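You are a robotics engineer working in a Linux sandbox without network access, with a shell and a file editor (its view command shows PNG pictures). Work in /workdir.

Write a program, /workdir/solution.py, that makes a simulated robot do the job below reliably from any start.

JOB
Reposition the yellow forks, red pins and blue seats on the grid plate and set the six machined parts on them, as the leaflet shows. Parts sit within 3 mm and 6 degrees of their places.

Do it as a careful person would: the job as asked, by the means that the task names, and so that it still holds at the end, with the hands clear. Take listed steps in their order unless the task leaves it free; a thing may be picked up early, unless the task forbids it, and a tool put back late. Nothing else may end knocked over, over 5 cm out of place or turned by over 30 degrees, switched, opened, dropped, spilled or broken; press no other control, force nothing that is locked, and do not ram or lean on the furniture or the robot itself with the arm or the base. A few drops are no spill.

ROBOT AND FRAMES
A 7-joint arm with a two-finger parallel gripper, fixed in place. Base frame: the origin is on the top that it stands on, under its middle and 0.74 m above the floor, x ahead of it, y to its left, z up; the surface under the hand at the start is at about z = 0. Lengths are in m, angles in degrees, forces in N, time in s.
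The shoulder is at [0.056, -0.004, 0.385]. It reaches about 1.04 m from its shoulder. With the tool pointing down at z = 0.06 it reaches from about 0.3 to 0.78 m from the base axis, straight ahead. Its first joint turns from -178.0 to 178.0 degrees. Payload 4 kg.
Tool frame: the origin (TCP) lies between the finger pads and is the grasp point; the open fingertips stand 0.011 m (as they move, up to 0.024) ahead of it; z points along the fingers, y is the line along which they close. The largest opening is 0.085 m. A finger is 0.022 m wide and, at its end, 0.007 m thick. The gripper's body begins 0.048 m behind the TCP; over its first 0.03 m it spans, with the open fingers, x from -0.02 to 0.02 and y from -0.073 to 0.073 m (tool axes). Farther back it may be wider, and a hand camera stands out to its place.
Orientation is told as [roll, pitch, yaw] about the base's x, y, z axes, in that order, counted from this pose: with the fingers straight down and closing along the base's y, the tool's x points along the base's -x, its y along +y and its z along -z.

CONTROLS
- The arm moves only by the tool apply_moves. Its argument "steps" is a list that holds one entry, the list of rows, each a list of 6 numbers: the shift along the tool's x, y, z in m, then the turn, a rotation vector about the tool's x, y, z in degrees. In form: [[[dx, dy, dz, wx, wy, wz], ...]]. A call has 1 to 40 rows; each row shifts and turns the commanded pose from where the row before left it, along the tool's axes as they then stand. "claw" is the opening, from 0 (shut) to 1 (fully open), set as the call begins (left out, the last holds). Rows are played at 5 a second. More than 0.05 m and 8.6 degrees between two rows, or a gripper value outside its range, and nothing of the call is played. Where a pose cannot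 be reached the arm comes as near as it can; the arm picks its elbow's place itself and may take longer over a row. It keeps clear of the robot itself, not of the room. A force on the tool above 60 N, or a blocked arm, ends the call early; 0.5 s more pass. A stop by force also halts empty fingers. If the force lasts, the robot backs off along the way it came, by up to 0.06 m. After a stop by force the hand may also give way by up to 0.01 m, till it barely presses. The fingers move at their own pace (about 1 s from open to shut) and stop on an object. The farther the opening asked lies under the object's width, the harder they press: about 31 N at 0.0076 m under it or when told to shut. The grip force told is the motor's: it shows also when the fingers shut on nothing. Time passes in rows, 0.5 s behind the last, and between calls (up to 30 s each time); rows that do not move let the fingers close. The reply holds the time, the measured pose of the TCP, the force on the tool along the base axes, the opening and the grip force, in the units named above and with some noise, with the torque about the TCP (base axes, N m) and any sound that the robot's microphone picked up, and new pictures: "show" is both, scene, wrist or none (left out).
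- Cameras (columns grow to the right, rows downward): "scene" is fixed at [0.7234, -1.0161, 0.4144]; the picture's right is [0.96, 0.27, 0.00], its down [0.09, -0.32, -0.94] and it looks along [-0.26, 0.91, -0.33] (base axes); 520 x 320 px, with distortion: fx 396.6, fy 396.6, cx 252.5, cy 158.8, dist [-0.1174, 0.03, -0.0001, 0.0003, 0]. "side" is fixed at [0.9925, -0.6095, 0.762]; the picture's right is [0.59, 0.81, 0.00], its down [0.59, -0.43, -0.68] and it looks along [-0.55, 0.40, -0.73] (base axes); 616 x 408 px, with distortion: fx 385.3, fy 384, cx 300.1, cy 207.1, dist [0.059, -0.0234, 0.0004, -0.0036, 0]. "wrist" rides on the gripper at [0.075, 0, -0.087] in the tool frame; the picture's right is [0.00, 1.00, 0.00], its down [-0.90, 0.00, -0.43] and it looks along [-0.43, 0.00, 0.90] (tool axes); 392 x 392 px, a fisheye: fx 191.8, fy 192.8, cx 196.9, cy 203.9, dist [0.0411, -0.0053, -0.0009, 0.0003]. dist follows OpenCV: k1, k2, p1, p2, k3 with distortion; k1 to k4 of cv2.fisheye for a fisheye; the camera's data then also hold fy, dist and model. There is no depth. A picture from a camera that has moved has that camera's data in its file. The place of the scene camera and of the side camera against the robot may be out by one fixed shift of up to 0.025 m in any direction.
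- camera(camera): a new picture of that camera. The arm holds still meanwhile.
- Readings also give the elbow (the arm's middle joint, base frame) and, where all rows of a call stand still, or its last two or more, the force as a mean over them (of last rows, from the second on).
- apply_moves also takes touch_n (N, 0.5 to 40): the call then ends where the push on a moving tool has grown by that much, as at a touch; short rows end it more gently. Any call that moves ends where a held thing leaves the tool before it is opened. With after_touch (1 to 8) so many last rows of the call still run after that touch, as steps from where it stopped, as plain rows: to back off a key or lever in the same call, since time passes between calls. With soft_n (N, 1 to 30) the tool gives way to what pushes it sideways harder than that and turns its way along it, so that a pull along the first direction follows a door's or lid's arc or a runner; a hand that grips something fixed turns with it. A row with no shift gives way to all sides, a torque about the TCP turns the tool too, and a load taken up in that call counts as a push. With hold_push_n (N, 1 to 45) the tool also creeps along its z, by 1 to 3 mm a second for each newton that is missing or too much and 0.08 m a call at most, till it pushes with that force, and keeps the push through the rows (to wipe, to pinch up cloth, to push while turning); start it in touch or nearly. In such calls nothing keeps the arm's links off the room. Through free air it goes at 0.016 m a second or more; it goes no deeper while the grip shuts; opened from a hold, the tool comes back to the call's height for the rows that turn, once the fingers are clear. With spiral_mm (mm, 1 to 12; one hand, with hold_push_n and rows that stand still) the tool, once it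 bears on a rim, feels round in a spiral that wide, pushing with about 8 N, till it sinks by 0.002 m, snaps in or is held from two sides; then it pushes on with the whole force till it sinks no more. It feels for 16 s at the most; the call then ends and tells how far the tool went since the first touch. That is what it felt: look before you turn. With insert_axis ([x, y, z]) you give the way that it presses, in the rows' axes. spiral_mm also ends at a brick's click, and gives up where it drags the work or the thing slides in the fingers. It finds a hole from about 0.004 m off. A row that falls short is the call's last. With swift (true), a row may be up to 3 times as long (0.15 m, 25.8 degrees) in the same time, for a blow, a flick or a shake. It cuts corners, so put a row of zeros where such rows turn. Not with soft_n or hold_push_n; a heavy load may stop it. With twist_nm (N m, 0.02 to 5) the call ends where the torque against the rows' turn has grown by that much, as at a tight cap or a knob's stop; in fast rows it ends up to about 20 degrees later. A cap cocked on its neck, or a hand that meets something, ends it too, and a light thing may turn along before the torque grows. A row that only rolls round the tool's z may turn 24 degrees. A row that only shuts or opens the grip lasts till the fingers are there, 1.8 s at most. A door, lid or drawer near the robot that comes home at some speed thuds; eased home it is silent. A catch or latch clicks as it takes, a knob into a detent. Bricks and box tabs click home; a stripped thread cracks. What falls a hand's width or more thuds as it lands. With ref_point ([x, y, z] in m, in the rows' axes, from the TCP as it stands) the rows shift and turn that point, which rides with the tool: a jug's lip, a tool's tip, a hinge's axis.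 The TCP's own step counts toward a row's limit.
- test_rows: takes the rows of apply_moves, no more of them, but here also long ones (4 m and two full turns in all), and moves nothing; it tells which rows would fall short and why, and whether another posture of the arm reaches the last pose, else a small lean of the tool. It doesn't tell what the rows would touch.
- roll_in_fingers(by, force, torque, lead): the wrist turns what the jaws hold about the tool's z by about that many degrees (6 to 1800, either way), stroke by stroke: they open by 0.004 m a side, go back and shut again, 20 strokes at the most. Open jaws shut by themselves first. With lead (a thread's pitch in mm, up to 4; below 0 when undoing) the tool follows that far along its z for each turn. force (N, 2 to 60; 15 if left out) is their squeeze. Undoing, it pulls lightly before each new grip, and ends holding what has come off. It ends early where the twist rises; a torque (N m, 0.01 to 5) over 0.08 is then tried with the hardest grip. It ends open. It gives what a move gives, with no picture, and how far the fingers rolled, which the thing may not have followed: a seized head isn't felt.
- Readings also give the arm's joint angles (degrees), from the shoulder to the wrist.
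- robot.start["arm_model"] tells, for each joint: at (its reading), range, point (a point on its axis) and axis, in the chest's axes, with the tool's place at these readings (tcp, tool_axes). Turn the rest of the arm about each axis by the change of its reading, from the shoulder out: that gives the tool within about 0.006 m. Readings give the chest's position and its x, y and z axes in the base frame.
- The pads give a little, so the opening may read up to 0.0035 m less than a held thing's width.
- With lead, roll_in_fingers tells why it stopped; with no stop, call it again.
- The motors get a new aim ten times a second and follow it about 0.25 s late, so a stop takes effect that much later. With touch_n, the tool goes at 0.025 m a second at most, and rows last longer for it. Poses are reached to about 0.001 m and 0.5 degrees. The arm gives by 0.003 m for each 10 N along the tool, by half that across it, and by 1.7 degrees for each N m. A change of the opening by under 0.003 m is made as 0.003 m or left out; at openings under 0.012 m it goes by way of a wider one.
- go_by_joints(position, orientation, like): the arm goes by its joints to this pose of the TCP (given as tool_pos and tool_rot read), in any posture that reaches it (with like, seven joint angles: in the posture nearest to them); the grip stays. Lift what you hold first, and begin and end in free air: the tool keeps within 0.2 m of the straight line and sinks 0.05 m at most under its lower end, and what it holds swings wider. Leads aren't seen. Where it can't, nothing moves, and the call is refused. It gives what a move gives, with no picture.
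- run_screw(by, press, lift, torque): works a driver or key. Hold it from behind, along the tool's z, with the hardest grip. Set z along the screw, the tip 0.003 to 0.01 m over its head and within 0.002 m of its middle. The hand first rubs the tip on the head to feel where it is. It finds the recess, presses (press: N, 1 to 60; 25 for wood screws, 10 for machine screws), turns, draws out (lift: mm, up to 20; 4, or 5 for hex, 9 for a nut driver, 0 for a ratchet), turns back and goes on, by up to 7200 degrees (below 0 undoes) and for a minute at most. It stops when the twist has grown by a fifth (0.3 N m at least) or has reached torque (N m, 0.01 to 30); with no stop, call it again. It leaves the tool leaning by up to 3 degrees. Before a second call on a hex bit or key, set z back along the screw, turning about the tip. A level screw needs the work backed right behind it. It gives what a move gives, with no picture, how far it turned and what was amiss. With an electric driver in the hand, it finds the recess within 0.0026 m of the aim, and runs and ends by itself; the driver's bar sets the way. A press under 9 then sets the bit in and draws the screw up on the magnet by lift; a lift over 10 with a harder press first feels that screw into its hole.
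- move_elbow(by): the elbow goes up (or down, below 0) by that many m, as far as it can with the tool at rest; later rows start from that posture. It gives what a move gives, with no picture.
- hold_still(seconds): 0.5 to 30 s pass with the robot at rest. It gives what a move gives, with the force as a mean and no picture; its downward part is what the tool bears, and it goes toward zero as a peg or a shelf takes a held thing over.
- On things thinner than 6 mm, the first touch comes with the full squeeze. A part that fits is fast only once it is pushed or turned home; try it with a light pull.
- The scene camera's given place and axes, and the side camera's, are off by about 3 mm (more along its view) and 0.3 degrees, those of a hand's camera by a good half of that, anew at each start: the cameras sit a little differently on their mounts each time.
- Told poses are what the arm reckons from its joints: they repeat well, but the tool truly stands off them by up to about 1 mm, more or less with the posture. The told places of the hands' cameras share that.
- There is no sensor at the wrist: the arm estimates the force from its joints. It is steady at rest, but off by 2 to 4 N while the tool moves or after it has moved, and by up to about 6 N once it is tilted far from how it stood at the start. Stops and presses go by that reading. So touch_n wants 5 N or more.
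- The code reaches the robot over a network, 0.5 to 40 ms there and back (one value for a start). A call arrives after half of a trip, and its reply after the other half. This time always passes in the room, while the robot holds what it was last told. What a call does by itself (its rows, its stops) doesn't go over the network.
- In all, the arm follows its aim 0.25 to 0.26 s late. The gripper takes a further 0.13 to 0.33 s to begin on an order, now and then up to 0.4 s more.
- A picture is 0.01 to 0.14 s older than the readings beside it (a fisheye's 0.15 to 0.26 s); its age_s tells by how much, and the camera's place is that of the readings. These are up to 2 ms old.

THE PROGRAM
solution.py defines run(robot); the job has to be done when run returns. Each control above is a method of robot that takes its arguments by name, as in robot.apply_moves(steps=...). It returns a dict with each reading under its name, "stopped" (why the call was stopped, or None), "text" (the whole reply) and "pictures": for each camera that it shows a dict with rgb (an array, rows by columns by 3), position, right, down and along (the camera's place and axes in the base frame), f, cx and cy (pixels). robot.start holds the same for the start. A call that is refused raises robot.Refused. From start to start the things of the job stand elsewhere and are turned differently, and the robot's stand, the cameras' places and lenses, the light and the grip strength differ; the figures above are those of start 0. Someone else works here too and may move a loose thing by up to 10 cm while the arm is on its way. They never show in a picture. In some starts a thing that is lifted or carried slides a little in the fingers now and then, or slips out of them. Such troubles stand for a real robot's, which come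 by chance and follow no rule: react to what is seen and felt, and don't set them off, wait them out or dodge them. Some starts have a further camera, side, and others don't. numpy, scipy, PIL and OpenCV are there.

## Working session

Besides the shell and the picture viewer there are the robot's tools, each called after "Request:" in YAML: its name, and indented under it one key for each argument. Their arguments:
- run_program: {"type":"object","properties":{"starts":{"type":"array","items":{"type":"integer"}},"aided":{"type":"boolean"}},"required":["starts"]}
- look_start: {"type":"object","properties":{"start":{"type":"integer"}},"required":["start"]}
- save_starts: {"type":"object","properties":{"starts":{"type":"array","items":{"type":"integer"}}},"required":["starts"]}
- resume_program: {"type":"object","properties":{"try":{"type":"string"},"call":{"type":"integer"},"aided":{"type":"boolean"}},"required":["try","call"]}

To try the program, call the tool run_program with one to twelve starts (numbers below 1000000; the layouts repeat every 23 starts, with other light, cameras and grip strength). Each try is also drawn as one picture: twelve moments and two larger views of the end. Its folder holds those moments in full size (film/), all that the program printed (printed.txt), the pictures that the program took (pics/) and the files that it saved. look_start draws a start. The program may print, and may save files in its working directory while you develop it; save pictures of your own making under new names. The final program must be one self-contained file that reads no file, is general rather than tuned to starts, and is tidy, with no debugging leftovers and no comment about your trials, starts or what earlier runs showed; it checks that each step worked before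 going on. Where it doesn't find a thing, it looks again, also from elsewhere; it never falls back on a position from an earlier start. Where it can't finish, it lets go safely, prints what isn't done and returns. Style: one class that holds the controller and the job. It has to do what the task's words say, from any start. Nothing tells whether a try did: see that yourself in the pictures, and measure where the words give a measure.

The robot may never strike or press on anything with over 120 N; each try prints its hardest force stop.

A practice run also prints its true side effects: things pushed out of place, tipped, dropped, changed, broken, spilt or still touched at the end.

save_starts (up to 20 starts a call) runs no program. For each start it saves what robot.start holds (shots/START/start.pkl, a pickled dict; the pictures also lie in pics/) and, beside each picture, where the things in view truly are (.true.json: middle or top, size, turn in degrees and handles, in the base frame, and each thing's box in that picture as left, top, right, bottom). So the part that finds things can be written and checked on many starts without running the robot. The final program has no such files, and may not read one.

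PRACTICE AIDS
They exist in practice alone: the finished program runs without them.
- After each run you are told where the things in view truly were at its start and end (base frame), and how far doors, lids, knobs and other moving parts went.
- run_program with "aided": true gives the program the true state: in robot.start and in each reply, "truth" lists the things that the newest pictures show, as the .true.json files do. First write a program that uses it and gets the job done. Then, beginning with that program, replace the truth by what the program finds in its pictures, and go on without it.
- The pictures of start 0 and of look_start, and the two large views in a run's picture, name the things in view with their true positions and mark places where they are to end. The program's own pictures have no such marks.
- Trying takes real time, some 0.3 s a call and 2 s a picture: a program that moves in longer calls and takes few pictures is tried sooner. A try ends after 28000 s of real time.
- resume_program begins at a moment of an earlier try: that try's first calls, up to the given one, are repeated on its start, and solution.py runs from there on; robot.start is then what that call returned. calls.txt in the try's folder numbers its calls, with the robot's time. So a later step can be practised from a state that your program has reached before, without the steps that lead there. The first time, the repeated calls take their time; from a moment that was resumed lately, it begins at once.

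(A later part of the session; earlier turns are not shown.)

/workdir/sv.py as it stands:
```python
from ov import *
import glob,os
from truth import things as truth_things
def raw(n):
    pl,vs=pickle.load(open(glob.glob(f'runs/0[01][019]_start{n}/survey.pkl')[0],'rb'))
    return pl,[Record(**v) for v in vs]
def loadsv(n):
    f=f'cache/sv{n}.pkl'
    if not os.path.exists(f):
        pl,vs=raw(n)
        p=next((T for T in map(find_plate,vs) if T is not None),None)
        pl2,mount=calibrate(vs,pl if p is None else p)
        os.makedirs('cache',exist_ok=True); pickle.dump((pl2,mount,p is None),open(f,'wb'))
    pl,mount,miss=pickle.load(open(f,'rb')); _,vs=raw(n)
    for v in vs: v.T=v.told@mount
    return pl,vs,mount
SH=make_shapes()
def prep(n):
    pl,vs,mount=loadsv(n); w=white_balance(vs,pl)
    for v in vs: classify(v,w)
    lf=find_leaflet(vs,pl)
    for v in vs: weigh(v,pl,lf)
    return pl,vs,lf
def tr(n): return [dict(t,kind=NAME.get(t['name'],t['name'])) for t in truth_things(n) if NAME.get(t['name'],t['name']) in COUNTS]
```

```bash
cd /workdir; cat src/h_plan.py
```

```text
# ---------------------------------------------------------------- choosing grips
# Faces to grip (mm): closing direction, width, middle, and half the contact's
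# size along one direction in the pads' plane and across it.

FACES = {"fork": [(s * X, 68, (0, 17.2, 47), Z, 21, 6.5) for s in (1, -1)]
         + [(s * Y, 13.7, (0, 17.2, 44), Z, 8, 30) for s in (1, -1)],
         "pin": [(Y, 23.7, (0, 0, 20.6), Z, 7.4, 0)],
         "seat": [(Y, 37.8, (0, 0, 24), Z, 11, 0)],
         "shaft": [(Y, 27.7, (0, 0, 0), X, 34, 0), (Z, 24, (0, 0, 0), X, 34, 6.5)],
         "pillow block": [(Y, 32, (0, 0, 26), Z, 17, 18), (X, 38, (0, 0, 25), Z, 10, 15)],
         "tie bar": [(Y, 21.8, (0, 0, 7.5), X, 34, 7), (Z, 15, (0, 0, 7.5), X, 34, 10)],
         **dict.fromkeys(ROUND[2:], [(Y, 34, (0, 0, 34.1), Z, 4.4, 0)])}
BACK_OFF, ROOM_TO_OPEN, REGRIP_COST = 55 * MM, 10 * MM, 3.0


def make_grips(kind, shape):
    """All sound grips on the thing: the tool's pose in its frame, the width and a cost.

    Grips that differ only by a shift of the pads are one family.
    """
    holds, widths, costs, families = [], [], [], []
    for number, (closing, width, middle, along, long, wide) in enumerate(FACES[kind]):
        width, middle, step = width * MM, np.array(middle) * MM, 2 if kind in ROUND else 3
        patch = level_grid(np.linspace(-long, long, 21), np.linspace(-wide, wide, 5), 0).reshape(-1, 3) * MM
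        patch = middle + patch @ [along, np.cross(closing, along), closing]
        R = turn(closing, np.arange(0, 360, 7.5)) @ np.stack([np.cross(closing, along), closing, along], 1)
        tip, side = tip_reach(width), 12 if wide or long > 10 else 8
        offsets = level_grid(np.arange(-side, side + 1, step), np.arange(-6, 22, step), 0)[..., [0, 2, 1]] * MM - tip * Z
        hold = pose(R[:, None, None], middle + np.einsum("aij,dxj->adxi", R, offsets))
        at = carry(inverse(hold), patch)
        share = soft(np.minimum(11 * MM - abs(at[..., 0]), 18 * MM - abs(at[..., 2] - tip + 18 * MM)), 0.5 * MM, MM) + 1e-9
        centre = np.average(at, -2, np.broadcast_to(share[..., None], at.shape))
        firm = np.average(np.linalg.norm(at - centre[..., None, :], axis=-1), -1, share) * (share.sum(-1) > 4)
        firm = np.minimum(firm / min(firm.max(), 5.5 * MM), 1)
        margin = np.minimum(14 * MM - abs(centre[..., 0]), tip - centre[..., 2])
        lever = np.linalg.norm((carry(inverse(hold), shape.inner.mean(0)) - centre)[..., ::2], axis=-1)
        cost = 3 * (1 - firm) + 1.5 * np.clip(1 - margin / (12 * MM), 0, 1) + lever / 0.05
        sound = (firm > 0.45) & (margin > 3 * MM)
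        sound[sound] = touch(shape, hold[sound], swept_hand(width + ROOM_TO_OPEN)) < -2.5 * MM
        cost[~sound] = np.inf
        sound[:, 1:] &= cost[:, 1:] < np.minimum.accumulate(cost, 1)[:, :-1] - 0.02
        holds.append(hold[sound]), costs.append(cost[sound]), widths.append(np.full(sound.sum(), width))
        families.append(np.nonzero(sound)[0] + number * len(R))
    hold, width, cost, family = map(np.concatenate, (holds, widths, costs, families))
    _, family = np.unique(family, return_inverse=True)
    heads = [np.argmin(np.where(family == f, cost, np.inf)) for f in range(family.max() + 1)]
    return Record(hold=hold, width=width, cost=cost, family=family, heads=hold[heads])


def swept_hand(width):
    """Points on the inner side of the open hand, at its place and on the way there."""
    points = hand_points(width, range(8))
    points = points[(abs(points[:, 1]) < width / 2 + 8 * MM) & (points[:, 2] > -55 * MM)]
    return np.concatenate([points, points[points[:, 2] > 0] - 0.03 * Z])


def touch(shape, tools, points):
    """How deep the hand's points reach into the thing, for tool poses in its frame."""
    return depth_in(shape, carry(tools, points)).max(1, initial=-1)


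def symmetries(kind, step=15):
    """The turns that leave the thing looking the same."""
    if kind in ROUND:
        return pose(turn(Z, np.arange(0, 360, step)))
    if kind == "fork":
        return np.eye(4)[None]
    rolls = pose(turn(X, np.arange(0, 360, 60) if kind == "shaft" else np.zeros(1)))
    if kind == "tie bar":
        rolls = np.array([np.eye(4), pose(turn(X, 180), 15 * MM * Z)])
    return np.concatenate([rolls, pose(turn(Z, 180)) @ rolls])


def make_station(thing, T, room, bans, loose=False, hand=None):
    """A pose of the thing, with a first estimate of what each grip costs there.

    A loose thing may be gripped askew, since the closing fingers turn it.
    Grips like the hand's present pose are preferred, those like a ban barred.
    """
    grips, same = thing.shape.grips, symmetries(thing.kind)
    if thing.kind in ROUND and abs(T[2, 2]) < 0.5:
        same = pose(turn(Z, np.degrees(np.arctan2(T[2, 1], T[2, 0])))) @ same
    skews = (0, -12, 12, -24, 24) if loose and thing.kind not in ROUND else (0,)
    middle = pose(p=carry(T, thing.shape.middle))
    poses = np.concatenate([middle @ pose(turn(Z, skew)) @ inverse(middle) @ T @ same for skew in skews])
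    askew = np.repeat(np.abs(skews), len(same))
    tools = (poses @ grips.heads[:, None]).reshape(-1, 4, 4)
    lean = angle_between(tools[:, :3, 2], -Z)
    cost = (lean / 50) ** 2 + 2 * tools[:, 2, 1] ** 2 + np.tile(askew, len(grips.heads)) / 8
    cost += np.where(lean < 80, postures(tools @ pose(p=15 * MM * Z))[1].min(1), np.inf) * 0.5
    if hand is not None:
        cost += 0.7 * np.minimum(twist(tools, hand) / 15, 1)
    for ban in bans:
        cost[(np.linalg.norm(tools[:, :3, 3] - ban[:3, 3], axis=1) < 0.04) & (twist(tools, ban) < 12)] = np.inf
    cost = cost.reshape(-1, len(poses))[grips.family]
    up = np.einsum("ek,gkj->jge", poses[:, 2], grips.hold)
    tips = up[3] + up[2] * tip_reach(grips.width)[:, None] - 11 * MM * abs(up[0]) - grips.width[:, None] / 2 * abs(up[1])
    under = room.floor[map_cells(carry(T, thing.shape.skin))].min()
    cost[tips < under + FLOOR_GAP] = np.inf
    return Record(T=T, place=None, poses=poses, askew=askew, room=room, cost=cost, best=cost.min(1), checked=~np.isfinite(cost))


def in_the_hand(T):
    """The station of a thing that is held already."""
    return Record(poses=T[None], askew=np.zeros(1), cost=np.zeros((1, 1)), best=np.zeros(1), checked=np.ones((1, 1), bool))


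def opening_for(width, askew):
    return min(width + ROOM_TO_OPEN + askew * 0.8 * MM, MAX_OPENING)


def check_grips(thing, station, g, e):
    """Adds to the costs of some grips what it takes to get the hand there and away."""
    grips, room = thing.shape.grips, station.room
    for width, askew in set(zip(grips.width[g], station.askew[e])):
        some = (grips.width[g] == width) & (station.askew[e] == askew)
        tools, opening = station.poses[e[some]] @ grips.hold[g[some]], opening_for(width, askew)
        q = postures(tools)[0]
        strain = np.max([postures(end)[1] for end in (tools, tools @ pose(p=-BACK_OFF * Z), shifted(tools, 0.03 * Z))], 0)
        strain = np.where(arm_clear(room, q), strain, np.inf).min(1)
        cost = np.where(np.isfinite(strain), 0.0, np.inf)
        hand = np.r_[hand_points(opening), hand_points(width, (0, 4))]
        for points in (hand[::7], hand, hand - 0.4 * BACK_OFF * Z, hand - BACK_OFF * Z):
            free = np.isfinite(cost)
            cost[free] = np.maximum(cost[free], crowding(room, carry(tools[free], points)))
        if askew:
            free = np.nonzero(np.isfinite(cost))[0]
            turned = carry(station.poses[e[some][free]], thing.shape.skin)
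            cost[free[(touch(thing.shape, inverse(station.T) @ tools[free], swept_hand(opening)) > -2 * MM)
                      | (room.tops[map_cells(turned)] > turned[..., 2] + 3 * MM).any(1)]] = np.inf
        station.cost[g[some], e[some]] += cost + 0.5 * strain
    station.checked[g, e] = True
    tried = np.zeros((len(grips.heads), len(station.poses)))
    np.add.at(tried, (grips.family[g], e), np.where(np.isfinite(station.cost[g, e]), 0.01, 0.05))
    station.cost += tried[grips.family] * ~station.checked
    station.best = station.cost.min(1)


def cheapest_way(thing, start, stops, ends, patience=150):
    """The best series of moves from the start, by at most two stops, to one of the ends.

    Gives its cost and its first move, or (inf, None).
    """
    grips = thing.shape.grips
    stations = [start, *stops, *ends]
    first_end = 1 + len(stops)

    def leg_costs(k):
        usable = np.nonzero(np.isfinite(stations[k].best))[0]
        return np.min(np.array([s.best[usable] for s in stations]) + (stations[k].best + grips.cost)[usable], 1, initial=np.inf)

    legs = np.array([leg_costs(k) for k in range(len(stations))])
    for _ in range(patience):
        ways = [((0, k), legs[0, k]) for k in range(first_end, len(stations))]
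        if stops:
            last = legs[:first_end, first_end:].argmin(1) + first_end
            rest = legs[np.arange(first_end), last][1:] + REGRIP_COST
            k = np.argmin(legs[0, 1:first_end] + rest)
            ways.append(((0, k + 1, last[k + 1]), legs[0, k + 1] + rest[k]))
            both = legs[0, 1:first_end, None] + REGRIP_COST + legs[1:first_end, 1:first_end] + rest
            j, k = np.unravel_index(np.argmin(both), both.shape)
            ways.append(((0, j + 1, k + 1, last[k + 1]), both[j, k]))
        way, total = min(ways, key=lambda w: w[1], default=(None, np.inf))
        if not np.isfinite(total):
            break
        plan, changed = [], set()
        for a, b in zip(way, way[1:]):
            both = stations[a].best + stations[b].best + grips.cost
            g = np.argmin(both)
            plan.append((stations[a], g, stations[b]))
            for k in (a, b):
                s = stations[k]
                if not s.checked[g, np.argmin(s.cost[g])]:
                    usable = np.nonzero(np.isfinite(both))[0]
                    usable = usable[np.isfinite(s.best[usable])]
                    whole = np.where(s.checked[usable], np.inf, s.cost[usable] + (both[usable] - s.best[usable])[:, None])
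                    top = np.argsort(whole, axis=None)[:min(120, np.isfinite(whole).sum())]
                    check_grips(thing, s, usable[top // whole.shape[1]], top % whole.shape[1])
                    changed.add(k)
        if not changed:
            a, g, b = plan[0]
            i, j = np.argmin(a.cost[g]), np.argmin(b.cost[g])
            return total, Record(pick=a.poses[i] @ grips.hold[g], hold=grips.hold[g], width=grips.width[g], askew=a.askew[i],
                                 opening=opening_for(grips.width[g], a.askew[i]), goal=b.poses[j], place=b.place,
                                 legs=plan)
        for k in changed:
            legs[k] = legs[:, k] = leg_costs(k)
    return np.inf, None


# ---------------------------------------------------------------- the leaflet's steps
# Each place: what goes there, between which holes, its heading on the plate,
# the height of its origin over the plate and how far it slides home (mm).

STEPS = [[("fork", "A3 A4", -90, -13, 13), ("fork", "C3 C4", 90, -13, 13)],
         [("pin", hole, 0, -13, 13) for hole in ("A1", "B1", "C1", "D2")],
         [("seat", hole, 0, -12.7, 13) for hole in ("E4", "F3", "G4")],
         [("pillow block", "A1 B1", 0, 15.8, 19)], [("tie bar", "C1 D2", 45, 15.8, 19)],
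         [("shaft", "A3 C4", 0, 45.8, 24)],
         [("brass bush", "E4", 0, 11, 12)], [("steel bush", "F3", 0, 11, 12)], [("nylon bush", "G4", 0, 11, 12)]]


def make_place(kind, holes, yaw, height, depth):
    middle = np.mean([HOLES[HOLE_NAMES.index(name)] for name in holes.split()], 0)
    return Record(kind=kind, holes=holes.split(), on_plate=pose(turn(Z, yaw), middle + height * MM * Z), depth=depth * MM)


def hole_places(kind):
    """Every place in the plate's holes that a fork, a pin or a seat could take."""
    if kind != "fork":
        return [make_place(kind, name, 0, -13, 13) for name in HOLE_NAMES] * (kind in PEGGED)
    return [make_place(kind, f"{a} {b}", heading(q - p) + flip, -13, 13)
            for (a, p), (b, q) in itertools.combinations(zip(HOLE_NAMES, HOLES), 2)
            if np.linalg.norm(q - p) < 1.01 * PITCH for flip in (0, 180)]


def free_spots(room, plate, count, keep_off=()):
    """Roomy places on the bench that the hand reaches well, away from some points."""
    grid = map_grid()[::4, ::4]
    local = carry(inverse(plate), grid)[..., :2]
    free = (room.tops[::4, ::4] <= 0) & np.all((local > BENCH[0] + 0.03) & (local < BENCH[1]), -1)
    gap = cv2.distanceTransform((free & (stand_distance(grid + 0.07 * Z) > 0.05)).astype(np.uint8), cv2.DIST_L2, 5) * 4 * CELL
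    merit = np.minimum(gap, 0.13) - 0.35 * abs(np.linalg.norm(grid, axis=-1) - 0.5) - (gap < 0.075)
    for point in keep_off:
        merit -= 0.2 * (np.linalg.norm(grid - point, axis=-1) < 0.16)
    spots = []
    while len(spots) < count and merit.max() > -0.5:
        spots.append(grid[np.unravel_index(np.argmax(merit), merit.shape)])
        merit -= np.linalg.norm(grid - spots[-1], axis=-1) < 0.14
    return spots
```

```bash
cd /workdir; cat src/k_ctl.py
```

```text
# ---------------------------------------------------------------- the robot

class Trouble(Exception):
    """A step that did not come off."""


class FixtureSetter:
    """The controller and the job."""

    def __init__(self, robot):
        self.robot = robot
        self.reading = robot.start
        self.shapes = make_shapes()
        self.mount = np.eye(4)
        self.white = np.ones(3)
        self.plate = None
        self.floor = np.zeros(MAP_SIZE, np.float32)
        self.walls = np.zeros(MAP_SIZE, np.float32)
        self.leaflet = None
        self.things = []
        self.held = None
        self.grasp = None
        self.camera = carry(inverse(self.tool), robot.start["pictures"]["wrist"]["position"])
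        self.bans = []
        self.last = None
        self.studied = None
        self.steps = [[make_place(*row) for row in step] for step in STEPS]

    # -- moving

    @property
    def tool(self):
        R = Rotation.from_euler("xyz", self.reading["tool_rot"], degrees=True).as_matrix() @ DOWN
        return pose(R, self.reading["tool_pos"])

    @property
    def opening(self):
        return self.reading["gripper_width"]

    def note(self, reading):
        """Keeps a reading, and notices when the held thing is gone."""
        self.reading = reading
        if self.held is not None and self.opening < 8 * MM:
            raise Trouble(f"the {self.held.kind} slipped out of the fingers")

    def glide(self, goals, step=0.04, rest=0, **options):
        """Moves straight through the poses.  Tells whether it got to the end unstopped."""
        rows, T = [], self.tool
        for goal in goals:
            shift, spin = goal[:3, 3] - T[:3, 3], rotation_vector(T[:3, :3].T @ goal[:3, :3])
            count = int(max(np.linalg.norm(shift) / step, np.degrees(np.linalg.norm(spin)) / 8)) + 1
            for k in range(count):
                R = T[:3, :3] @ Rotation.from_rotvec(spin * k / count).as_matrix()
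                rows.append(np.r_[R.T @ shift / count, np.degrees(spin) / count].tolist())
            T = goal
        rows += [[0.0] * 6] * rest
        for k in range(0, len(rows), 40):
            self.note(self.robot.apply_moves(steps=[rows[k:k + 40]], **options))
            if self.reading["stopped"]:
                return False
        return True

    def open_to(self, width):
        self.glide([], rest=1, claw=float(np.clip(width / MAX_OPENING, 0, 1)))

    def room(self, without=(), extra=()):
        solids = [carry(t.T, t.shape.solid) for t in self.things if t is not self.held
                  and not any(t is other for other in without)]
        return make_room(self.floor, self.walls, solids + list(extra))

    def load_points(self):
        """Points on the hand and on what it holds, in the tool frame."""
        points = hand_points(self.opening)[::2]
        return points if self.held is None else np.r_[points, carry(self.grasp, self.held.shape.skin)]

    def posture(self):
        """The present posture, as it would be with the elbow straight up."""
        both = postures(self.tool)[0][0]
        return both[np.argmin(abs(both - self.reading["joint angles"]).sum(1))]

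    def route(self, goal):
        """Postures that lead from above the tool's place to above the goal, clear of everything."""
        room, points, now = self.room(), self.load_points(), self.posture()
        lifts = np.array([0, 0.025, 0.05, 0.08, 0.12, 0.16, 0.21, 0.27, 0.34])
        ends = []
        for T in (self.tool, goal):
            q, strain = postures(shifted(T, lifts[:, None] * Z))
            ends.append([(lifts[k], q[k, w], strain[0, w]) for k in range(len(lifts)) for w in (0, 1)
                         if (np.isfinite(strain[k, w]) or T is not goal and (k == 0 or q[k, w, 3] > 25))
                         and abs(q[k, w] - q[0, w]).max() < 100 and way_clear(room, q[k, w], q[k, w], points)])
        starts = [(lift, q) for lift, q, _ in ends[0] if abs(q - now).max() < 100]
        pairs = [(abs(b - a).max() / 60 + (la + lb) * 5 + strain, a, b)
                 for la, a in starts for lb, b, strain in ends[1] if np.isfinite(strain)]
        pairs.sort(key=lambda p: p[0])
        for _, a, b in pairs[:40]:
            if way_clear(room, a, b, points):
                return [a, b]
        for (_, a, b), swing in itertools.product(pairs[:20], (0, -25, 25, -50, 50)):
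            via = np.array([(a[0] + b[0]) / 2 + swing, 20, 0, 85, *(a[4:] + b[4:]) / 2])
            if way_clear(room, a, via, points) and way_clear(room, via, b, points):
                return [a, via, b]
        raise Trouble("no clear way for the arm")

    def go_by_joints(self, q):
        T = forward(q)[0]
        angles = Rotation.from_matrix(T[:3, :3] @ DOWN).as_euler("xyz", degrees=True)
        self.note(self.robot.go_by_joints(position=T[:3, 3].tolist(), orientation=angles.tolist(), like=q.tolist()))

    def swing(self, qa, qb, splits=3):
        """Goes by the joints from one posture to another, in parts that keep near a straight line."""
        path = forward(np.linspace(qa, qb, 21))[0][:, :3, 3]
        direct = np.linalg.norm(path - np.linspace(path[0], path[-1], 21), axis=1).max() < 0.15
        if not splits or direct and path[:, 2].min() > min(path[0, 2], path[-1, 2]) - 0.035:
            try:
                return self.go_by_joints(qb)
            except self.robot.Refused:
                if not splits:
                    raise Trouble("the arm refused a move") from None
        self.swing(qa, (qa + qb) / 2, splits - 1)
        self.swing((qa + qb) / 2, qb, splits - 1)

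    def travel(self, goal, **options):
        """Rises, goes over to above the goal and comes straight down to it."""
        stops = self.route(goal)
        path = np.concatenate([np.linspace(a, b, 60) for a, b in zip(stops, stops[1:])])
        poses = forward(path)[0]
        tame = np.all(np.isfinite(postures(poses)[1]).any(1)) and abs(path[:, 5]).min() > 14
        if tame and abs(self.posture() - self.reading["joint angles"]).max() < 20:
            gone = np.cumsum(np.maximum(np.linalg.norm(np.diff(poses[:, :3, 3], axis=0), axis=1) / 0.038,
                                        abs(np.diff(path, axis=0)).sum(1) / 22))
            marks = np.searchsorted(gone, np.linspace(0, gone[-1], int(gone[-1] / 2) + 2)[1:-1])
            self.glide([poses[0], *poses[marks + 1], poses[-1], goal], rest=1, **options)
        else:
            self.glide([poses[0]], **options)
            for a, b in zip(stops, stops[1:]):
                self.swing(a, b)
            self.glide([goal], rest=1)
        if not self.is_at(goal, 8 * MM, 3):
            raise Trouble("the arm did not get where it should")

    def is_at(self, goal, distance, degrees):
        return np.linalg.norm((goal - self.tool)[:3, 3]) < distance and twist(goal, self.tool) < degrees

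    # -- looking

    def picture(self):
        shot = self.robot.camera(camera="wrist")["pictures"]["wrist"]
        view = make_view(shot, self.mount, self.tool, self.opening)
        classify(view, self.white)
        if self.leaflet is not None:
            weigh(view, self.plate, self.leaflet)
        return view

    def look_at(self, target, distance, side=None, unlike=()):
        """Takes a picture of a point, from as straight above as is handy.

        side is the heading that the camera should have; unlike are views that
        this one should differ from.
        """
        slants = [(0, 0)] + [(lean, way) for lean in (18, 34, 48) for way in range(0, 360, 30)]
        frames = np.array([turn(Z, way) @ turn(Y, lean) @ turn(Z, spin) @ DOWN
                          for lean, way in slants for spin in range(0, 360, 30)])
        eyes = target - frames[:, :, 2] * distance
        R = frames @ turn(Y, 8)
        goals = pose(R, eyes - R @ self.camera)
        q, strain = postures(goals)
        room = self.room()
        cost = strain + abs(q - self.posture()).max(2) / 90 + np.where(arm_clear(room, q), 0, np.inf)
        cost = cost.min(1) + (angle_between(frames[:, :, 2], -Z) / 25) ** 2
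        if side is not None:
            cost += (wrap(heading(R[:, :, 0]) - side) / 50) ** 2
        for view in unlike:
            cost += 6 * np.clip(1 - angle_between(view.T[:3, 3] - target, eyes - target) / 30, 0, 1)
        sight = np.linspace(eyes, target + 0.05 * Z, 30, axis=1)
        cost += 5 * ((room.tops[map_cells(sight)] > sight[..., 2]) | (stand_distance(sight) <= 0)).any(1)
        points = self.load_points()
        usable = [k for k in np.argsort(cost)[:150] if np.isfinite(cost[k])]
        at = carry(goals[usable], points)
        clear = (room.transit[map_cells(at)] < at[..., 2]).all(1) & (stand_distance(at).min(1, initial=1) > 0.02)
        for k in np.array(usable, int)[clear][:3]:
            try:
                self.travel(goals[k])
                return self.picture()
            except Trouble:
                continue
        return None

    def find_the_plate(self):
        """Finds the plate and, from it, where the bench ends."""
        pictures = self.robot.start["pictures"]
        plates = (find_plate(make_view(pictures[name])) for name in ("wrist", "side", "scene") if name in pictures)
        self.plate = next((T for T in plates if T is not None), None)
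        self.walls[:] = 0.23
        for way, side in itertools.product((0, 25, -25), (90, 0)):
            if self.plate is None:
                view = self.look_at(turn(Z, way) @ [0.5, 0, 0], 0.48, side)
                self.plate = view and find_plate(view)
        if self.plate is None:
            raise Trouble("the plate was not found")
        self.set_plate(self.plate)
        local = carry(inverse(self.plate), map_grid().reshape(-1, 3)).reshape(*MAP_SIZE, 3)
        behind = local[..., 1] - PLATE_HALF[1]
        self.walls = np.select([behind > 0.27, behind > 0.05], [1.0, np.minimum(0.09 + 2 * (behind - 0.05), 0.28)],
                               0.09).astype(np.float32)

    def set_plate(self, plate):
        self.plate = plate
        local = (map_grid() - plate[:3, 3]) @ plate[:3, :3]
        self.floor = (np.all(abs(local[..., :2]) < PLATE_HALF, -1) * PLATE_TOP).astype(np.float32)

    def survey(self):
        """Pictures the whole bench from above."""
        spots = [(0, 0.03, 0), (0.33, 0.08, -90), (0.33, -0.2, -90), (0, -0.22, -90), (-0.33, -0.2, 90),
                 (-0.33, 0.08, 90), (0, 0.05, 180)]
        views = []
        for x, y, side in spots:
            target = carry(self.plate, [x, y, -PLATE_TOP])
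            while stand_distance(target + 0.08 * Z) < 0.06:
                target[:2] += unit(target[:2] - PLATFORM.mean(0)[:2]) * 0.01
            views.append(self.look_at(target, 0.33, heading(self.plate[:3, 0]) + side))
        return [view for view in views if view is not None]

    def take_stock(self):
        """Measures the plate, the camera, the leaflet and every thing on the bench."""
        self.find_the_plate()
        views = self.survey()
        plate = next((T for T in map(find_plate, views) if T is not None), self.plate)
        plate, self.mount = calibrate(views, plate)
        self.set_plate(plate)
        self.white = white_balance(views, plate)
        for view in views:
            view.T = view.told @ self.mount
            classify(view, self.white)
        self.leaflet = find_leaflet(views, plate)
        if self.leaflet is None:
            raise Trouble("the leaflet was not found")
        self.walls = wall_heights(map_grid(), plate, self.leaflet)
        for view in views:
            weigh(view, plate, self.leaflet)
        self.discover(views, plate[:3, 3], 0.62)

    def missing(self):
        return [kind for kind, count in COUNTS.items() for _ in range(count - sum(t.kind == kind for t in self.things))]

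    def discover(self, views, middle, reach):
        """Adds to the known things those missing ones that the views show near a point."""
        self.things += recognise(self.shapes, self.missing(), self.things, views, self.plate, self.leaflet, middle, reach)

    def review(self, views):
        """Forgets the things that the views show to be gone from where they were."""
        for thing in list(self.things):
            middle = carry(thing.T, thing.shape.middle)
            near = [v for v in best_views(views, middle) if np.linalg.norm(v.T[:3, 3] - middle) < 0.36]
            near = [v for v in near if np.mean([hidden(shape, T, carry(thing.T, thing.shape.inner), v.T[:3, 3])
                                                for shape, T in self.neighbours(thing)] or [0], 0).sum() < 3]
            if near and thing is not self.held and not self.is_placed(thing):
                fit = fitted(thing.kind, thing.shape, thing.T, near)
                if fit.quality < 0.25:
                    self.forget(thing)

    def forget(self, thing):
        self.things = [t for t in self.things if t is not thing]

    def search(self, spot, views=()):
        """Looks for missing things round a spot from several sides, then over the whole bench."""
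        views = list(views)
        self.walls, walls = np.maximum(self.walls, 0.08), self.walls
        try:
            for distance in (0.24, 0.24, 0.32, 0.32):
                view = self.look_at(spot * [1, 1, 0] + PLATE_TOP * Z, distance, unlike=views)
                views += [view] * (view is not None)
                if len(views) > 1:
                    self.review(views)
                    self.discover(views, spot, distance * 0.8)
                if not self.missing():
                    return
            views = self.survey()
            self.review(views)
            self.discover(views, self.plate[:3, 3], 0.62)
        finally:
            self.walls = walls

    def neighbours(self, thing):
        return [(t.shape, t.T) for t in self.things if t is not thing and t is not self.held
                and np.linalg.norm((t.T - thing.T)[:3, 3]) < 0.12]

    def confirm(self, thing, view):
        """Measures the thing anew in a close view.  If it isn't there, it is searched for."""
        starts = [thing.T]
        if thing.kind in ("pin", "seat") and abs(thing.T[2, 2]) < 0.5:
            starts.append(turned_round(thing.shape, thing.T))
        best = max((fitted(thing.kind, thing.shape, T, [view], 6, self.neighbours(thing)) for T in starts),
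                   key=lambda fit: fit.merit)
        if best.quality > 0.45:
            thing.T = best.T
            return True
        self.forget(thing)
        self.search(carry(thing.T, thing.shape.middle), [view])
        return False
```

```bash
cd /workdir; cat src/l_job.py; cat x_dbg.py; cat t6.py; cat build.py
```

```text
    # -- planning

    def sits(self, thing, place):
        """Whether the thing is on the place."""
        if thing.kind != place.kind:
            return False
        goals = self.plate @ place.on_plate @ symmetries(thing.kind)
        off = carry(goals, thing.shape.middle) - carry(thing.T, thing.shape.middle)
        if thing.kind in (*ROUND, "shaft"):
            axis = 0 if thing.kind == "shaft" else 2
            turned = angle_between(goals[:, :3, axis], thing.T[:3, axis])
        else:
            turned = twist(goals, thing.T)
        return bool(np.any((np.hypot(off[:, 0], off[:, 1]) < 2.8 * MM) & (abs(off[:, 2]) < 3 * MM) & (turned < 5.5)))

    def is_placed(self, thing):
        return any(self.sits(thing, place) for step in self.steps for place in step)

    def stations(self, thing, places, room, without=()):
        """The stations at those of the places that no stray thing covers."""
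        strays = [carry(t.T, t.shape.skin) for t in self.things
                  if not any(t is other for other in (thing, *without)) and not self.is_placed(t)]
        strays = np.concatenate(strays or [np.full((1, 3), 9.0)]) @ [1, 1j, 0]
        stations = []
        for place in places:
            T = place.T if place.on_plate is None else self.plate @ place.on_plate
            near = strays[abs(strays - T[:2, 3] @ [1, 1j]) < 0.1]
            if abs(near[:, None] - carry(T, thing.shape.skin) @ [1, 1j, 0]).min(initial=1) > 4 * MM:
                stations.append(make_station(thing, T, room, self.bans))
                stations[-1].place = place
        return stations

    def stopovers(self, thing, room, keep_off=()):
        """Free holes and places on the bench where the thing can be left for a while."""
        holes = []
        for place in hole_places(thing.kind):
            at = carry(self.plate @ place.on_plate, thing.shape.skin)
            if room.transit[map_cells(at)].max() < PLATE_TOP + MARGINS[3] + MM:
                holes.append((abs(np.linalg.norm(at.mean(0)[:2]) - 0.48), place, at.mean(0)))
        holes = [place for _, place, at in sorted(holes, key=lambda h: h[0])
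                 if all(np.linalg.norm(at - point) > 0.11 for point in keep_off)]
        ways = [way for lie, way in zip(LYING[thing.kind], thing.shape.ways) if lie in STABLE[thing.kind]]
        bench = [Record(on_plate=None, T=shifted(T, spot), depth=0) for spot in free_spots(room, self.plate, 3, keep_off)
                 for way in ways for T in way.T[::3]]
        return holes[:30 if thing.kind == "fork" else 6] + bench

    def plan(self, thing, places, regrip=2 * REGRIP_COST, without=()):
        """The cost and the first move of the best way for a thing to one of the places.

        Stopovers are considered if the direct way costs more than regrip.
        """
        room = self.room([thing, *without])
        loose = self.floor[map_cells(carry(thing.T, thing.shape.inner))].max() == 0
        start = make_station(thing, thing.T, room, self.bans, loose, self.tool)
        ends = self.stations(thing, places, room, without)
        way = cheapest_way(thing, start, [], ends)
        if way[0] > regrip and ends and np.isfinite(start.best).any():
            stops = self.stations(thing, self.stopovers(thing, room), room, without)
            way = min(way, cheapest_way(thing, start, stops, ends), key=lambda w: w[0])
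        return way

    def plan_with_grasp(self, move):
        """A move that suits the way in which the held thing now sits, or None."""
        hold = inverse(self.grasp)[None]
        grips = Record(hold=hold, heads=hold, width=np.array([move.width]), cost=np.zeros(1), family=np.zeros(1, int))
        thing = Record(kind=self.held.kind, shape=Record(**{**vars(self.held.shape), "grips": grips}))
        room = self.room()
        for places in ([move.place], self.stopovers(thing, room)):
            ends = self.stations(thing, places, room, [self.held])
            cost, new = cheapest_way(thing, in_the_hand(self.tool @ self.grasp), [], ends)
            if new is not None:
                return new
        return None

    def blockers(self, thing, places):
        """Stray things without which there would be a way for the thing."""
        points = [carry(thing.T, thing.shape.middle)] + [(self.plate @ place.on_plate)[:3, 3] for place in places]
        gaps = [(min(np.linalg.norm(carry(t.T, t.shape.skin) - point, axis=1).min() for point in points), t)
                for t in self.things if t is not thing and not self.is_placed(t)]
        near = [t for gap, t in sorted(gaps, key=lambda g: g[0]) if gap < 0.17]
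        if not near or self.plan(thing, places, without=near)[1] is None:
            return near
        for other in near[::-1]:
            fewer = [t for t in near if t is not other]
            if self.plan(thing, places, without=fewer)[1] is not None:
                near = fewer
        return near

    # -- handling

    def pick(self, thing, move):
        """Grips the thing from the pose over it and lifts it clear."""
        near = move.pick @ pose(p=-14 * MM * Z)
        self.glide([move.pick @ pose(p=-BACK_OFF * Z), near], step=0.012, claw=move.opening / MAX_OPENING)
        self.glide([move.pick], step=0.005, touch_n=10)
        tool = self.tool
        if self.is_at(move.pick, 3.5 * MM, 3):
            self.open_to(0)
        if not -4.5 * MM < self.opening - move.width < 3 * MM:
            self.bans.append(move.pick)
            self.withdraw(move.opening)
            raise Trouble(f"the grip on the {thing.kind} failed")
        off = carry(inverse(move.pick), tool[:3, 3]) * [1, 0, 1]
        self.held, self.grasp = thing, inverse(move.hold @ pose(p=off))
        self.glide([shifted(self.tool, 18 * MM * Z)], step=0.01)
        rise = np.concatenate([carry(shifted(self.tool, h * Z), self.load_points()) for h in (0.02, 0.04, 0.06, 0.09)])
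        if stand_distance(rise).min() < 6 * MM:
            self.glide([self.tool @ pose(p=-BACK_OFF * Z)], step=0.015)

    def withdraw(self, opening):
        """Opens the fingers and draws them back."""
        if self.held is not None:
            self.held.T, self.held = self.tool @ self.grasp, None
        self.open_to(opening)
        self.glide([self.tool @ pose(p=-BACK_OFF * Z)], step=0.02, rest=1)

    def measure_grasp(self, view):
        """Sees how the thing sits in the fingers.  Gives the share of its outline that was found."""
        thing, T = self.held, self.tool @ self.grasp
        fits = [fit_pose(thing.shape, T, [view], (4, 0.5, 4, 1.2, 6, 1.2), self.tool[:3, :3], 6)]
        if fits[0][1] < 0.55:
            pivot = self.tool @ pose(p=10 * MM * Z)
            starts = [shifted(pivot @ pose(turn(Y, angle)) @ inverse(pivot) @ T, -drop * Z)
                      for angle in (-25, -12, 0, 12, 25) for drop in (0, 5 * MM, 10 * MM)]
            fits += [fit_pose(thing.shape, start, [view], (4, 1, 4, 3, 8, 3), self.tool[:3, :3], 6) for start in starts]
        T, quality = max(fits, key=lambda fit: fit[1] + 0.05 * (fit is fits[0]))
        if quality > 0.3:
            self.grasp = inverse(self.tool) @ T
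        return quality

    def aim(self, move, plate):
        """The tool's pose that sets the held thing on its place."""
        goal = move.goal if move.place.on_plate is None else plate @ inverse(self.plate) @ move.goal
        if self.held.kind in (*ROUND, "shaft"):
            axis, play = (X, 8) if self.held.kind == "shaft" else (Z, 20)
            spins = pose(turn(axis, np.arange(-play, play, 0.25)))
            goal = goal @ spins[np.argmin(twist(goal @ spins, self.tool @ self.grasp))]
        return goal @ inverse(self.grasp)

    def push_home(self, home, depth):
        """Slides the held thing down onto its place.  Tells whether it got there."""
        self.glide([shifted(home, (depth + 3 * MM) * Z)], step=0.01)
        self.glide([shifted(home, (depth - 2 * MM) * Z), shifted(home, -3.5 * MM * Z)], step=0.003, touch_n=15)
        if depth and self.tool[2, 3] - home[2, 3] > 3 * MM:
            self.note(self.robot.apply_moves(steps=[[[0.0] * 6] * 5], hold_push_n=10, spiral_mm=4,
                                             insert_axis=(-self.tool[2, :3]).tolist()))
        return self.tool[2, 3] - home[2, 3] < (3 * MM if depth else 8 * MM)

    def put(self, move):
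        """Carries the held thing to its place, sets it there and lets go."""
        planned, home = self.grasp, move.goal @ inverse(self.grasp)
        for _ in range(7):
            over = (move.place.depth + 12 * MM) * Z
            if self.is_at(shifted(home, over), 0.035, 25):
                self.glide([shifted(self.tool, max(0, home[2, 3] + over[2] - self.tool[2, 3]) * Z), shifted(home, over)],
                           step=0.01, rest=1)
            else:
                self.travel(shifted(home, over))
            view = self.picture()
            self.measure_grasp(view)
            middle = self.held.shape.middle
            if np.linalg.norm(carry(planned, middle) - carry(self.grasp, middle)) > 4 * MM or twist(planned, self.grasp) > 8:
                planned, move = self.grasp, self.plan_with_grasp(move)
                if move is None:
                    break
                home = move.goal @ inverse(self.grasp)
                continue
            home = self.aim(move, plate_as_seen(view, self.plate))
            if self.is_at(shifted(home, over), 5 * MM, 5) and self.push_home(home, move.place.depth):
                self.glide([shifted(self.tool, MM * Z)])
                return self.withdraw(move.width + ROOM_TO_OPEN)
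        raise Trouble(f"the {self.held.kind} did not go onto its place")

    def set_down(self):
        """Lowers the held thing onto a free spot of the bench, however it sits in the fingers."""
        for spot in free_spots(self.room(), self.plate, 3):
            for lean in (self.tool, pose(turn(Z, heading(spot) + 90) @ DOWN)):
                at = carry(pose(lean[:3, :3]), self.load_points())
                goal = pose(lean[:3, :3], spot - at[np.argmin(at[:, 2])])
                if np.isfinite(postures(goal)[1]).any():
                    self.travel(shifted(goal, 0.025 * Z))
                    self.glide([shifted(goal, -5 * MM * Z)], step=0.004, touch_n=8)
                    return self.withdraw(self.opening + 2 * ROOM_TO_OPEN)

    def recover(self):
        """After a mishap: empties the hand, and finds what fell."""
        thing = self.held
        if thing is None:
            return
        if self.opening > 8 * MM:
            self.glide([shifted(self.tool, 0.03 * Z)], step=0.015)
            self.set_down()
            self.confirm(thing, self.picture())
        else:
            self.held, spot = None, self.tool[:3, 3]
            self.forget(thing)
            self.glide([shifted(self.tool, max(0.03, 0.13 - spot[2]) * Z)], step=0.02)
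            self.open_to(MAX_OPENING)
            self.search(spot)

    # -- the job

    def bring(self, thing, places):
        """Makes the first move of the thing's way to one of the places.  Tells whether there is a way."""
        seen = False
        for _ in range(5):
            move = self.plan(thing, places, REGRIP_COST * (2 if thing is not self.last else 5))[1]
            if move is None:
                return False
            hover = move.pick @ pose(p=-BACK_OFF * Z)
            if seen and self.is_at(hover, 15 * MM, 16):
                self.pick(thing, move)
                self.put(move)
                self.last, view = thing, self.picture()
                view.T = self.plate @ inverse(plate_as_seen(view, self.plate)) @ view.T
                self.confirm(thing, view)
                break
            try:
                self.travel(hover, claw=move.opening / MAX_OPENING)
            except Trouble:
                self.bans.append(move.pick)
                raise
            seen = self.confirm(thing, self.picture())
            if not seen:
                break
        return True

    def make_way(self, thing, places):
        """Moves a stray thing that is in the way, or else looks at the thing more closely."""
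        middle = carry(thing.T, thing.shape.middle)
        if thing is not self.studied:
            self.studied, self.bans = thing, []
            self.forget(thing)
            return self.search(middle)
        busy = [middle] + [(self.plate @ place.on_plate)[:3, 3] for step in self.steps for place in step]
        for other in self.blockers(thing, places):
            if self.bring(other, self.stopovers(other, self.room([other]), busy)):
                return
        raise Trouble(f"no grip was found for the {thing.kind}")

    def advance(self, places):
        """Does the next thing toward filling the places."""
        spare = [t for t in self.things if t.kind == places[0].kind and not self.is_placed(t)]
        if not spare:
            return self.search(self.plate[:3, 3])
        costs = np.array([self.plan(thing, places, np.inf)[0] for thing in spare])
        # Awkward things go first, while the plate is still empty round their places.
        order = np.argsort(np.where(costs < 2 * REGRIP_COST, -costs, -np.inf))
        order = sorted(order, key=lambda k: spare[k] is not self.last)
        if not any(self.bring(spare[k], places) for k in order):
            self.make_way(spare[order[0]], places)

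    def open_places(self):
        """The unfilled places of the first step that isn't done."""
        unfilled = ([p for p in step if not any(self.sits(t, p) for t in self.things)] for step in self.steps)
        return next((places for places in unfilled if places), [])

    def work(self):
        self.take_stock()
        tries = {}
        while places := self.open_places():
            name = places[0].kind, len(places)
            tries[name] = tries.get(name, 0) + 1
            if tries[name] > 12:
                raise Trouble(f"the {places[0].kind} would not go on")
            try:
                self.advance(places)
            except Trouble as trouble:
                print(f"Trying again: {trouble}.")
                self.recover()

def run(robot):
    import pickle,time,traceback
    np.set_printoptions(precision=1,suppress=True,linewidth=200)
    LOG=[]
    class Proxy:
        Refused=robot.Refused; start=robot.start; n=0
        def __getattr__(s,k):
            def f(**a):
                Proxy.n+=1
                try: r=getattr(robot,k)(**a)
                except robot.Refused as e: say('REFUSED',k,str(e)[:200]); raise
                if r.get('stopped') and 'touch' not in str(r['stopped']): say('STOP',k,str(r['stopped'])[:150])
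                if 'short' in r.get('text',''): say('SHORT',r['text'][:200].replace('\n',' '))
                if 'sound' in r.get('text',''): say('SOUND',[l for l in r['text'].split('\n') if 'sound' in l])
                if r.get('truth'): j.truth=r['truth']
                return r
            return f
    def say(*a): print('[%d t%.0f]'%(Proxy.n,j.reading['time_s']),*a,flush=True)
    def terr(kind,shape,T):
        c=carry(T,shape.middle); tt=[t for t in getattr(j,'truth',[]) if 'centre' in t and kind.split()[-1] in t['name']]
        if not tt: return ''
        t=min(tt,key=lambda t:np.linalg.norm(c-t['centre'])); return 'err %s tilt %.0f/%s'%((c-t['centre'])*1e3,angle_between(T[:3,2],Z),t.get('tilt'))
    def keep(tag,kind,T,view,**k): LOG.append(dict(tag=tag,n=Proxy.n,kind=kind,T=T,view={a:b for a,b in vars(view).items() if a not in('maps','image','evidence','usable','level')},**k))
    class J(FixtureSetter):
        def picture(s):
            s.last=FixtureSetter.picture(s); return s.last
        def confirm(s,thing,view,*a,**k):
            T0=thing.T; f=fitted(thing.kind,thing.shape,T0,[view],6,s.neighbours(thing)); keep('confirm',thing.kind,T0,view,others=[(t.kind,t.T) for t in s.things if t is not thing])
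            say('confirm',thing.kind,'q %.2f moved %.1f %.1f'%(f.quality,np.linalg.norm(carry(f.T,thing.shape.middle)-carry(T0,thing.shape.middle))*1e3,twist(f.T,T0)),terr(thing.kind,thing.shape,f.T))
            return FixtureSetter.confirm(s,thing,view,*a,**k)
        def pick(s,thing,move):
            say('PICK',thing.kind,thing.T[:3,3]*1e3,'tilt %.0f w %.0f skew %d legs %d ->'%(angle_between(move.pick[:3,2],-Z),move.width*1e3,move.askew,len(move.legs)),getattr(move.place,'holes','bench'),'tilt %.0f'%angle_between((move.goal@move.hold)[:3,2],-Z))
            return FixtureSetter.pick(s,thing,move)
        def measure_grasp(s,view):
            g=s.grasp; keep('grasp',s.held.kind,s.tool@g,view); q=FixtureSetter.measure_grasp(s,view); m=s.held.shape.middle
            say('grasp q %.2f w %.1f'%(q,s.opening*1e3),(carry(s.grasp,m)-carry(g,m))*1e3,np.degrees(rotation_vector(s.grasp[:3,:3]@g[:3,:3].T)),terr(s.held.kind,s.held.shape,s.tool@s.grasp)); return q
        def push_home(s,home,depth):
            t=s.reading['time_s']; r=FixtureSetter.push_home(s,home,depth)
            say('push',r,'%.1fs'%(s.reading['time_s']-t),(s.tool-home)[:3,3]*1e3,'F',np.array(s.reading['force'])); return r
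        def search(s,*a,**k):
            say('SEARCH',s.missing()); FixtureSetter.search(s,*a,**k); say('searched; missing',s.missing())
    j=J(Proxy()); t0=time.time()
    try: j.work()
    except Exception: traceback.print_exc(file=__import__('sys').stdout)
    say('END real %.0f cpu %.0f'%(time.time()-t0,time.process_time()))
    if j.plate is not None:
        pickle.dump(dict(log=LOG,plate=j.plate,leaflet=j.leaflet,white=j.white,things=[(t.kind,t.T) for t in j.things]),open('log.pkl','wb'))
from sv import *
from fake import Fake
import time,sys
def setup(n):
    pl,lf,F=pickle.load(open(f'cache/f{n}.pkl','rb'))
    import lib; lib.make_shapes=lambda:SH
    j=FixtureSetter(Fake(n)); j.set_plate(pl); j.leaflet=lf; j.walls=wall_heights(map_grid(),pl,lf)
    j.things=[Record(kind=k,shape=SH[k],T=T) for k,T in F]
    return j
def desc(st,g,thing):
    T=st.poses[np.argmin(st.cost[g])]@thing.shape.grips.hold[g]
    return '%d%s/%.1f'%(angle_between(T[:3,2],-Z),'k' if st.askew[np.argmin(st.cost[g])] else '',st.best[g])
if __name__=='__main__':
  for n in map(int,sys.argv[1:]):
    j=setup(n); t0=time.time(); out=[]
    for it in range(45):
        places=j.open_places()
        if not places: break
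        spare=[t for t in j.things if t.kind==places[0].kind and not j.is_placed(t)]
        costs=np.array([j.plan(t,places,np.inf)[0] for t in spare]); order=np.argsort(np.where(costs<6,-costs,-np.inf)); order=sorted(order,key=lambda k:spare[k] is not j.last)
        for k in order:
            t=spare[k]; c,m=j.plan(t,places,6 if t is not j.last else 15)
            if m: break
        if m is None:
            t=spare[order[0]]; busy=[t.T[:3,3]]+[(j.plate@p.on_plate)[:3,3] for s in j.steps for p in s]
            for o in j.blockers(t,places):
                c,m=j.plan(o,j.stopovers(o,j.room([o]),busy))
                if m: out.append('CLEAR %s for %s'%(o.kind,t.kind)); t=o; break
        if m is None:
            out.append('FAIL %s %s tilt %d'%(t.kind,t.T[:3,3].round(2),angle_between(t.T[:3,2],Z))); t.T=j.plate@places[0].on_plate; continue
        if c>4.5 and t is not j.last: out.append('%s c%.1f '%(t.kind,c)+' '.join(desc(a,g,t)+'>'+desc(b,g,t) for a,g,b in m.legs))
        t.T=m.goal; j.last=t
    print(n,'%.0fs'%(time.time()-t0),it,' | '.join(out),flush=True)
import glob,sys
src=''.join(open(f).read() for f in sorted(glob.glob('/workdir/src/*.py')))
open('/workdir/lib.py','w').write(src)
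if len(sys.argv)>1:
    extra=open(sys.argv[1]).read() if sys.argv[1]!='final' else ''
    open('/workdir/solution.py','w').write(src.rstrip('\n')+'\n'+('\n\n'+extra if extra else ''))
```

```bash
cd /workdir; ls runs/012_start14 runs/012_start14/film; ls runs | tr '\n' ' '; cat sumup.py; cat truth.py; tail -5 runs/012_start14/calls.txt | cut -c1-250; cat sv.py; cat fake.py; cat ov.py
```

```text
runs/012_start14:
calls.txt
film
film.png
log.pkl
pics
printed.txt
solution.py

runs/012_start14/film:
00_0s.png
01_35s.png
02_70s.png
03_92s.png
04_120s.png
05_156s.png
06_184s.png
07_229s.png
08_285s.png
09_353s.png
10_439s.png
11_541s.png
002_start1 004_start1 005_start0 006_start1 007_start0 008_start0 009_start0 009_start1 009_start2 009_start3 009_start4 009_start5 010_start10 010_start11 010_start12 010_start13 010_start14 010_start6 010_start7 010_start8 010_start9 011_start15 011_start16 011_start17 011_start18 011_start19 011_start20 011_start21 011_start22 012_start14 from truth import *
for n in range(23):
    T=things(n); s=load(n)
    o=[]
    for t in T:
        nm=t['name']; c=t['centre']; r=np.hypot(c[0],c[1])
        k={'yellow fork':'F','red locating pin':'P','blue seat':'S'}.get(nm)
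        if k: o.append(f"{k}{t['tilt']}/{int(c[2]*1000)}/r{r:.2f}")
        elif t['tilt']>0 : o.append(f"{nm}{t['tilt']}")
    rr=[np.hypot(*t['centre'][:2]) for t in T]
    print(n,len([t for t in T if t['name']!='leaflet']),' '.join(o),'r %.2f %.2f'%(min(rr),max(rr)),{t['name'] for t in T}-{t['name'] for t in things(1)})
import json,glob,pickle,numpy as np
def load(n): return pickle.load(open(f'shots/{n}/start.pkl','rb'))
def things(n):
    out={}
    for f in glob.glob(f'shots/{n}/pics/*.true.json'):
        for t in json.load(open(f))['things']:
            out[(t['name'],tuple(t.get('centre',t.get('top'))))]=t
    return sorted(out.values(),key=lambda t:t['name'])
if __name__=='__main__':
    import sys
    for n in map(int,sys.argv[1:]):
        print('==',n)
        for t in things(n): print('  ',{k:v for k,v in t.items() if k!='box'})
363 537.5 s apply_moves
364 538.2 s apply_moves
365 539.4 s apply_moves
366 540.7 s apply_moves
367 540.7 s camera
from ov import *
import glob,os
from truth import things as truth_things
def raw(n):
    pl,vs=pickle.load(open(glob.glob(f'runs/0[01][019]_start{n}/survey.pkl')[0],'rb'))
    return pl,[Record(**v) for v in vs]
def loadsv(n):
    f=f'cache/sv{n}.pkl'
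    if not os.path.exists(f):
        pl,vs=raw(n)
        p=next((T for T in map(find_plate,vs) if T is not None),None)
        pl2,mount=calibrate(vs,pl if p is None else p)
        os.makedirs('cache',exist_ok=True); pickle.dump((pl2,mount,p is None),open(f,'wb'))
    pl,mount,miss=pickle.load(open(f,'rb')); _,vs=raw(n)
    for v in vs: v.T=v.told@mount
    return pl,vs,mount
SH=make_shapes()
def prep(n):
    pl,vs,mount=loadsv(n); w=white_balance(vs,pl)
    for v in vs: classify(v,w)
    lf=find_leaflet(vs,pl)
    for v in vs: weigh(v,pl,lf)
    return pl,vs,lf
def tr(n): return [dict(t,kind=NAME.get(t['name'],t['name'])) for t in truth_things(n) if NAME.get(t['name'],t['name']) in COUNTS]
# kinematic stand-in for the robot: no physics, no new pictures
from lib import *
from truth import load
class Fake:
    class Refused(Exception): pass
    def __init__(s,n):
        s.start=load(n); s.r=dict(s.start); s.t=0; s.calls=[]
        s.T=pose(Rotation.from_euler('xyz',s.r['tool_rot'],degrees=True).as_matrix()@DOWN,s.r['tool_pos']); s.q=np.array(s.r['joint angles'])
        s.cam=inverse(s.T)@make_view(s.start['pictures']['wrist']).told
    def rep(s):
        s.r=dict(s.r); s.r.update({'tool_pos':s.T[:3,3].tolist(),'tool_rot':Rotation.from_matrix(s.T[:3,:3]@DOWN).as_euler('xyz',degrees=True).tolist(),'joint angles':s.q.tolist(),'time_s':s.t,'stopped':None}); return s.r
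    def apply_moves(s,steps,claw=None,**k):
        assert 1<=len(steps[0])<=40
        for r in steps[0]:
            assert np.linalg.norm(r[:3])<=0.05 and np.linalg.norm(r[3:])<=8.6
            s.T=s.T@small_pose(np.r_[r[:3],np.radians(r[3:])]); q=postures(s.T)[0][0]; s.q=q[np.argmin(abs(q-s.q).sum(1))]; s.t+=0.2
        if claw is not None: s.r['gripper_width']=claw*0.085
        s.t+=0.5; s.calls.append('r%d'%len(steps[0])); return s.rep()
    def go_by_joints(s,position,orientation,like):
        q=np.array(like); d=abs(q-s.q).max(); s.t+=1+d/22; s.q=q; s.T=forward(q)[0]; s.calls.append('J%d'%d); return s.rep()
    def camera(s,camera):
        p=dict(s.start['pictures']['wrist']); T=s.T@s.cam; p.update(position=T[:3,3],right=T[:3,0],down=T[:3,1],along=T[:3,2]); s.calls.append('|'); return {'pictures':{'wrist':p}}
if __name__=='__main__':
    import time
    for n in range(23):
        f=Fake(n); j=FixtureSetter(f); t=time.time()
        try: j.find_the_plate(); vs=j.survey()
        except Trouble as e: print(n,e); continue
        print(n,len(vs),round(f.t),'%.1f'%(time.time()-t),' '.join(f.calls))
from lib import *
import pickle
np.set_printoptions(precision=4,suppress=True,linewidth=170)
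def overlay(shape,T,view,N=300,half=None,txt='',match=True):
    c=carry(T,shape.middle); ext=np.ptp(shape.edges[:,0],axis=0).max()
    u=project(view,c); h=(half or ext*0.68)/np.linalg.norm(c-view.T[:3,3])*view.f[0]*1.1; k=N/2/h
    im=cv2.warpAffine(view.rgb[...,::-1].copy(),np.array([[k,0,N/2-k*u[0]],[0,k,N/2-k*u[1]]]),(N,N),flags=cv2.INTER_CUBIC)
    im=(255*(im/255.)**0.7).astype(np.uint8)
    m=match_edges(shape,T,view,1.5)
    for p,w,mn,o in zip(m.pixels,m.weight,m.main,m.off):
        q=((p-u)*k+N/2)*16; col=(255,0,255) if mn else (255,255,0)
        if mn and (w<0.5 or abs(o)>0.8): col=(0,0,255)
        cv2.circle(im,tuple(q.astype(int)),16,col,-1,cv2.LINE_AA,4)
    cv2.putText(im,txt,(3,14),0,0.45,(255,255,255),1); return im
def sheet(ims,c=6,name='v/a.png'):
    ims=list(ims)
    while len(ims)%c: ims.append(ims[0]*0)
    cv2.imwrite(name,np.vstack([np.hstack(ims[i:i+c]) for i in range(0,len(ims),c)]))
NAME={'yellow fork':'fork','red locating pin':'pin','blue seat':'seat','brass shaft':'shaft','black tie bar':'tie bar'}
```

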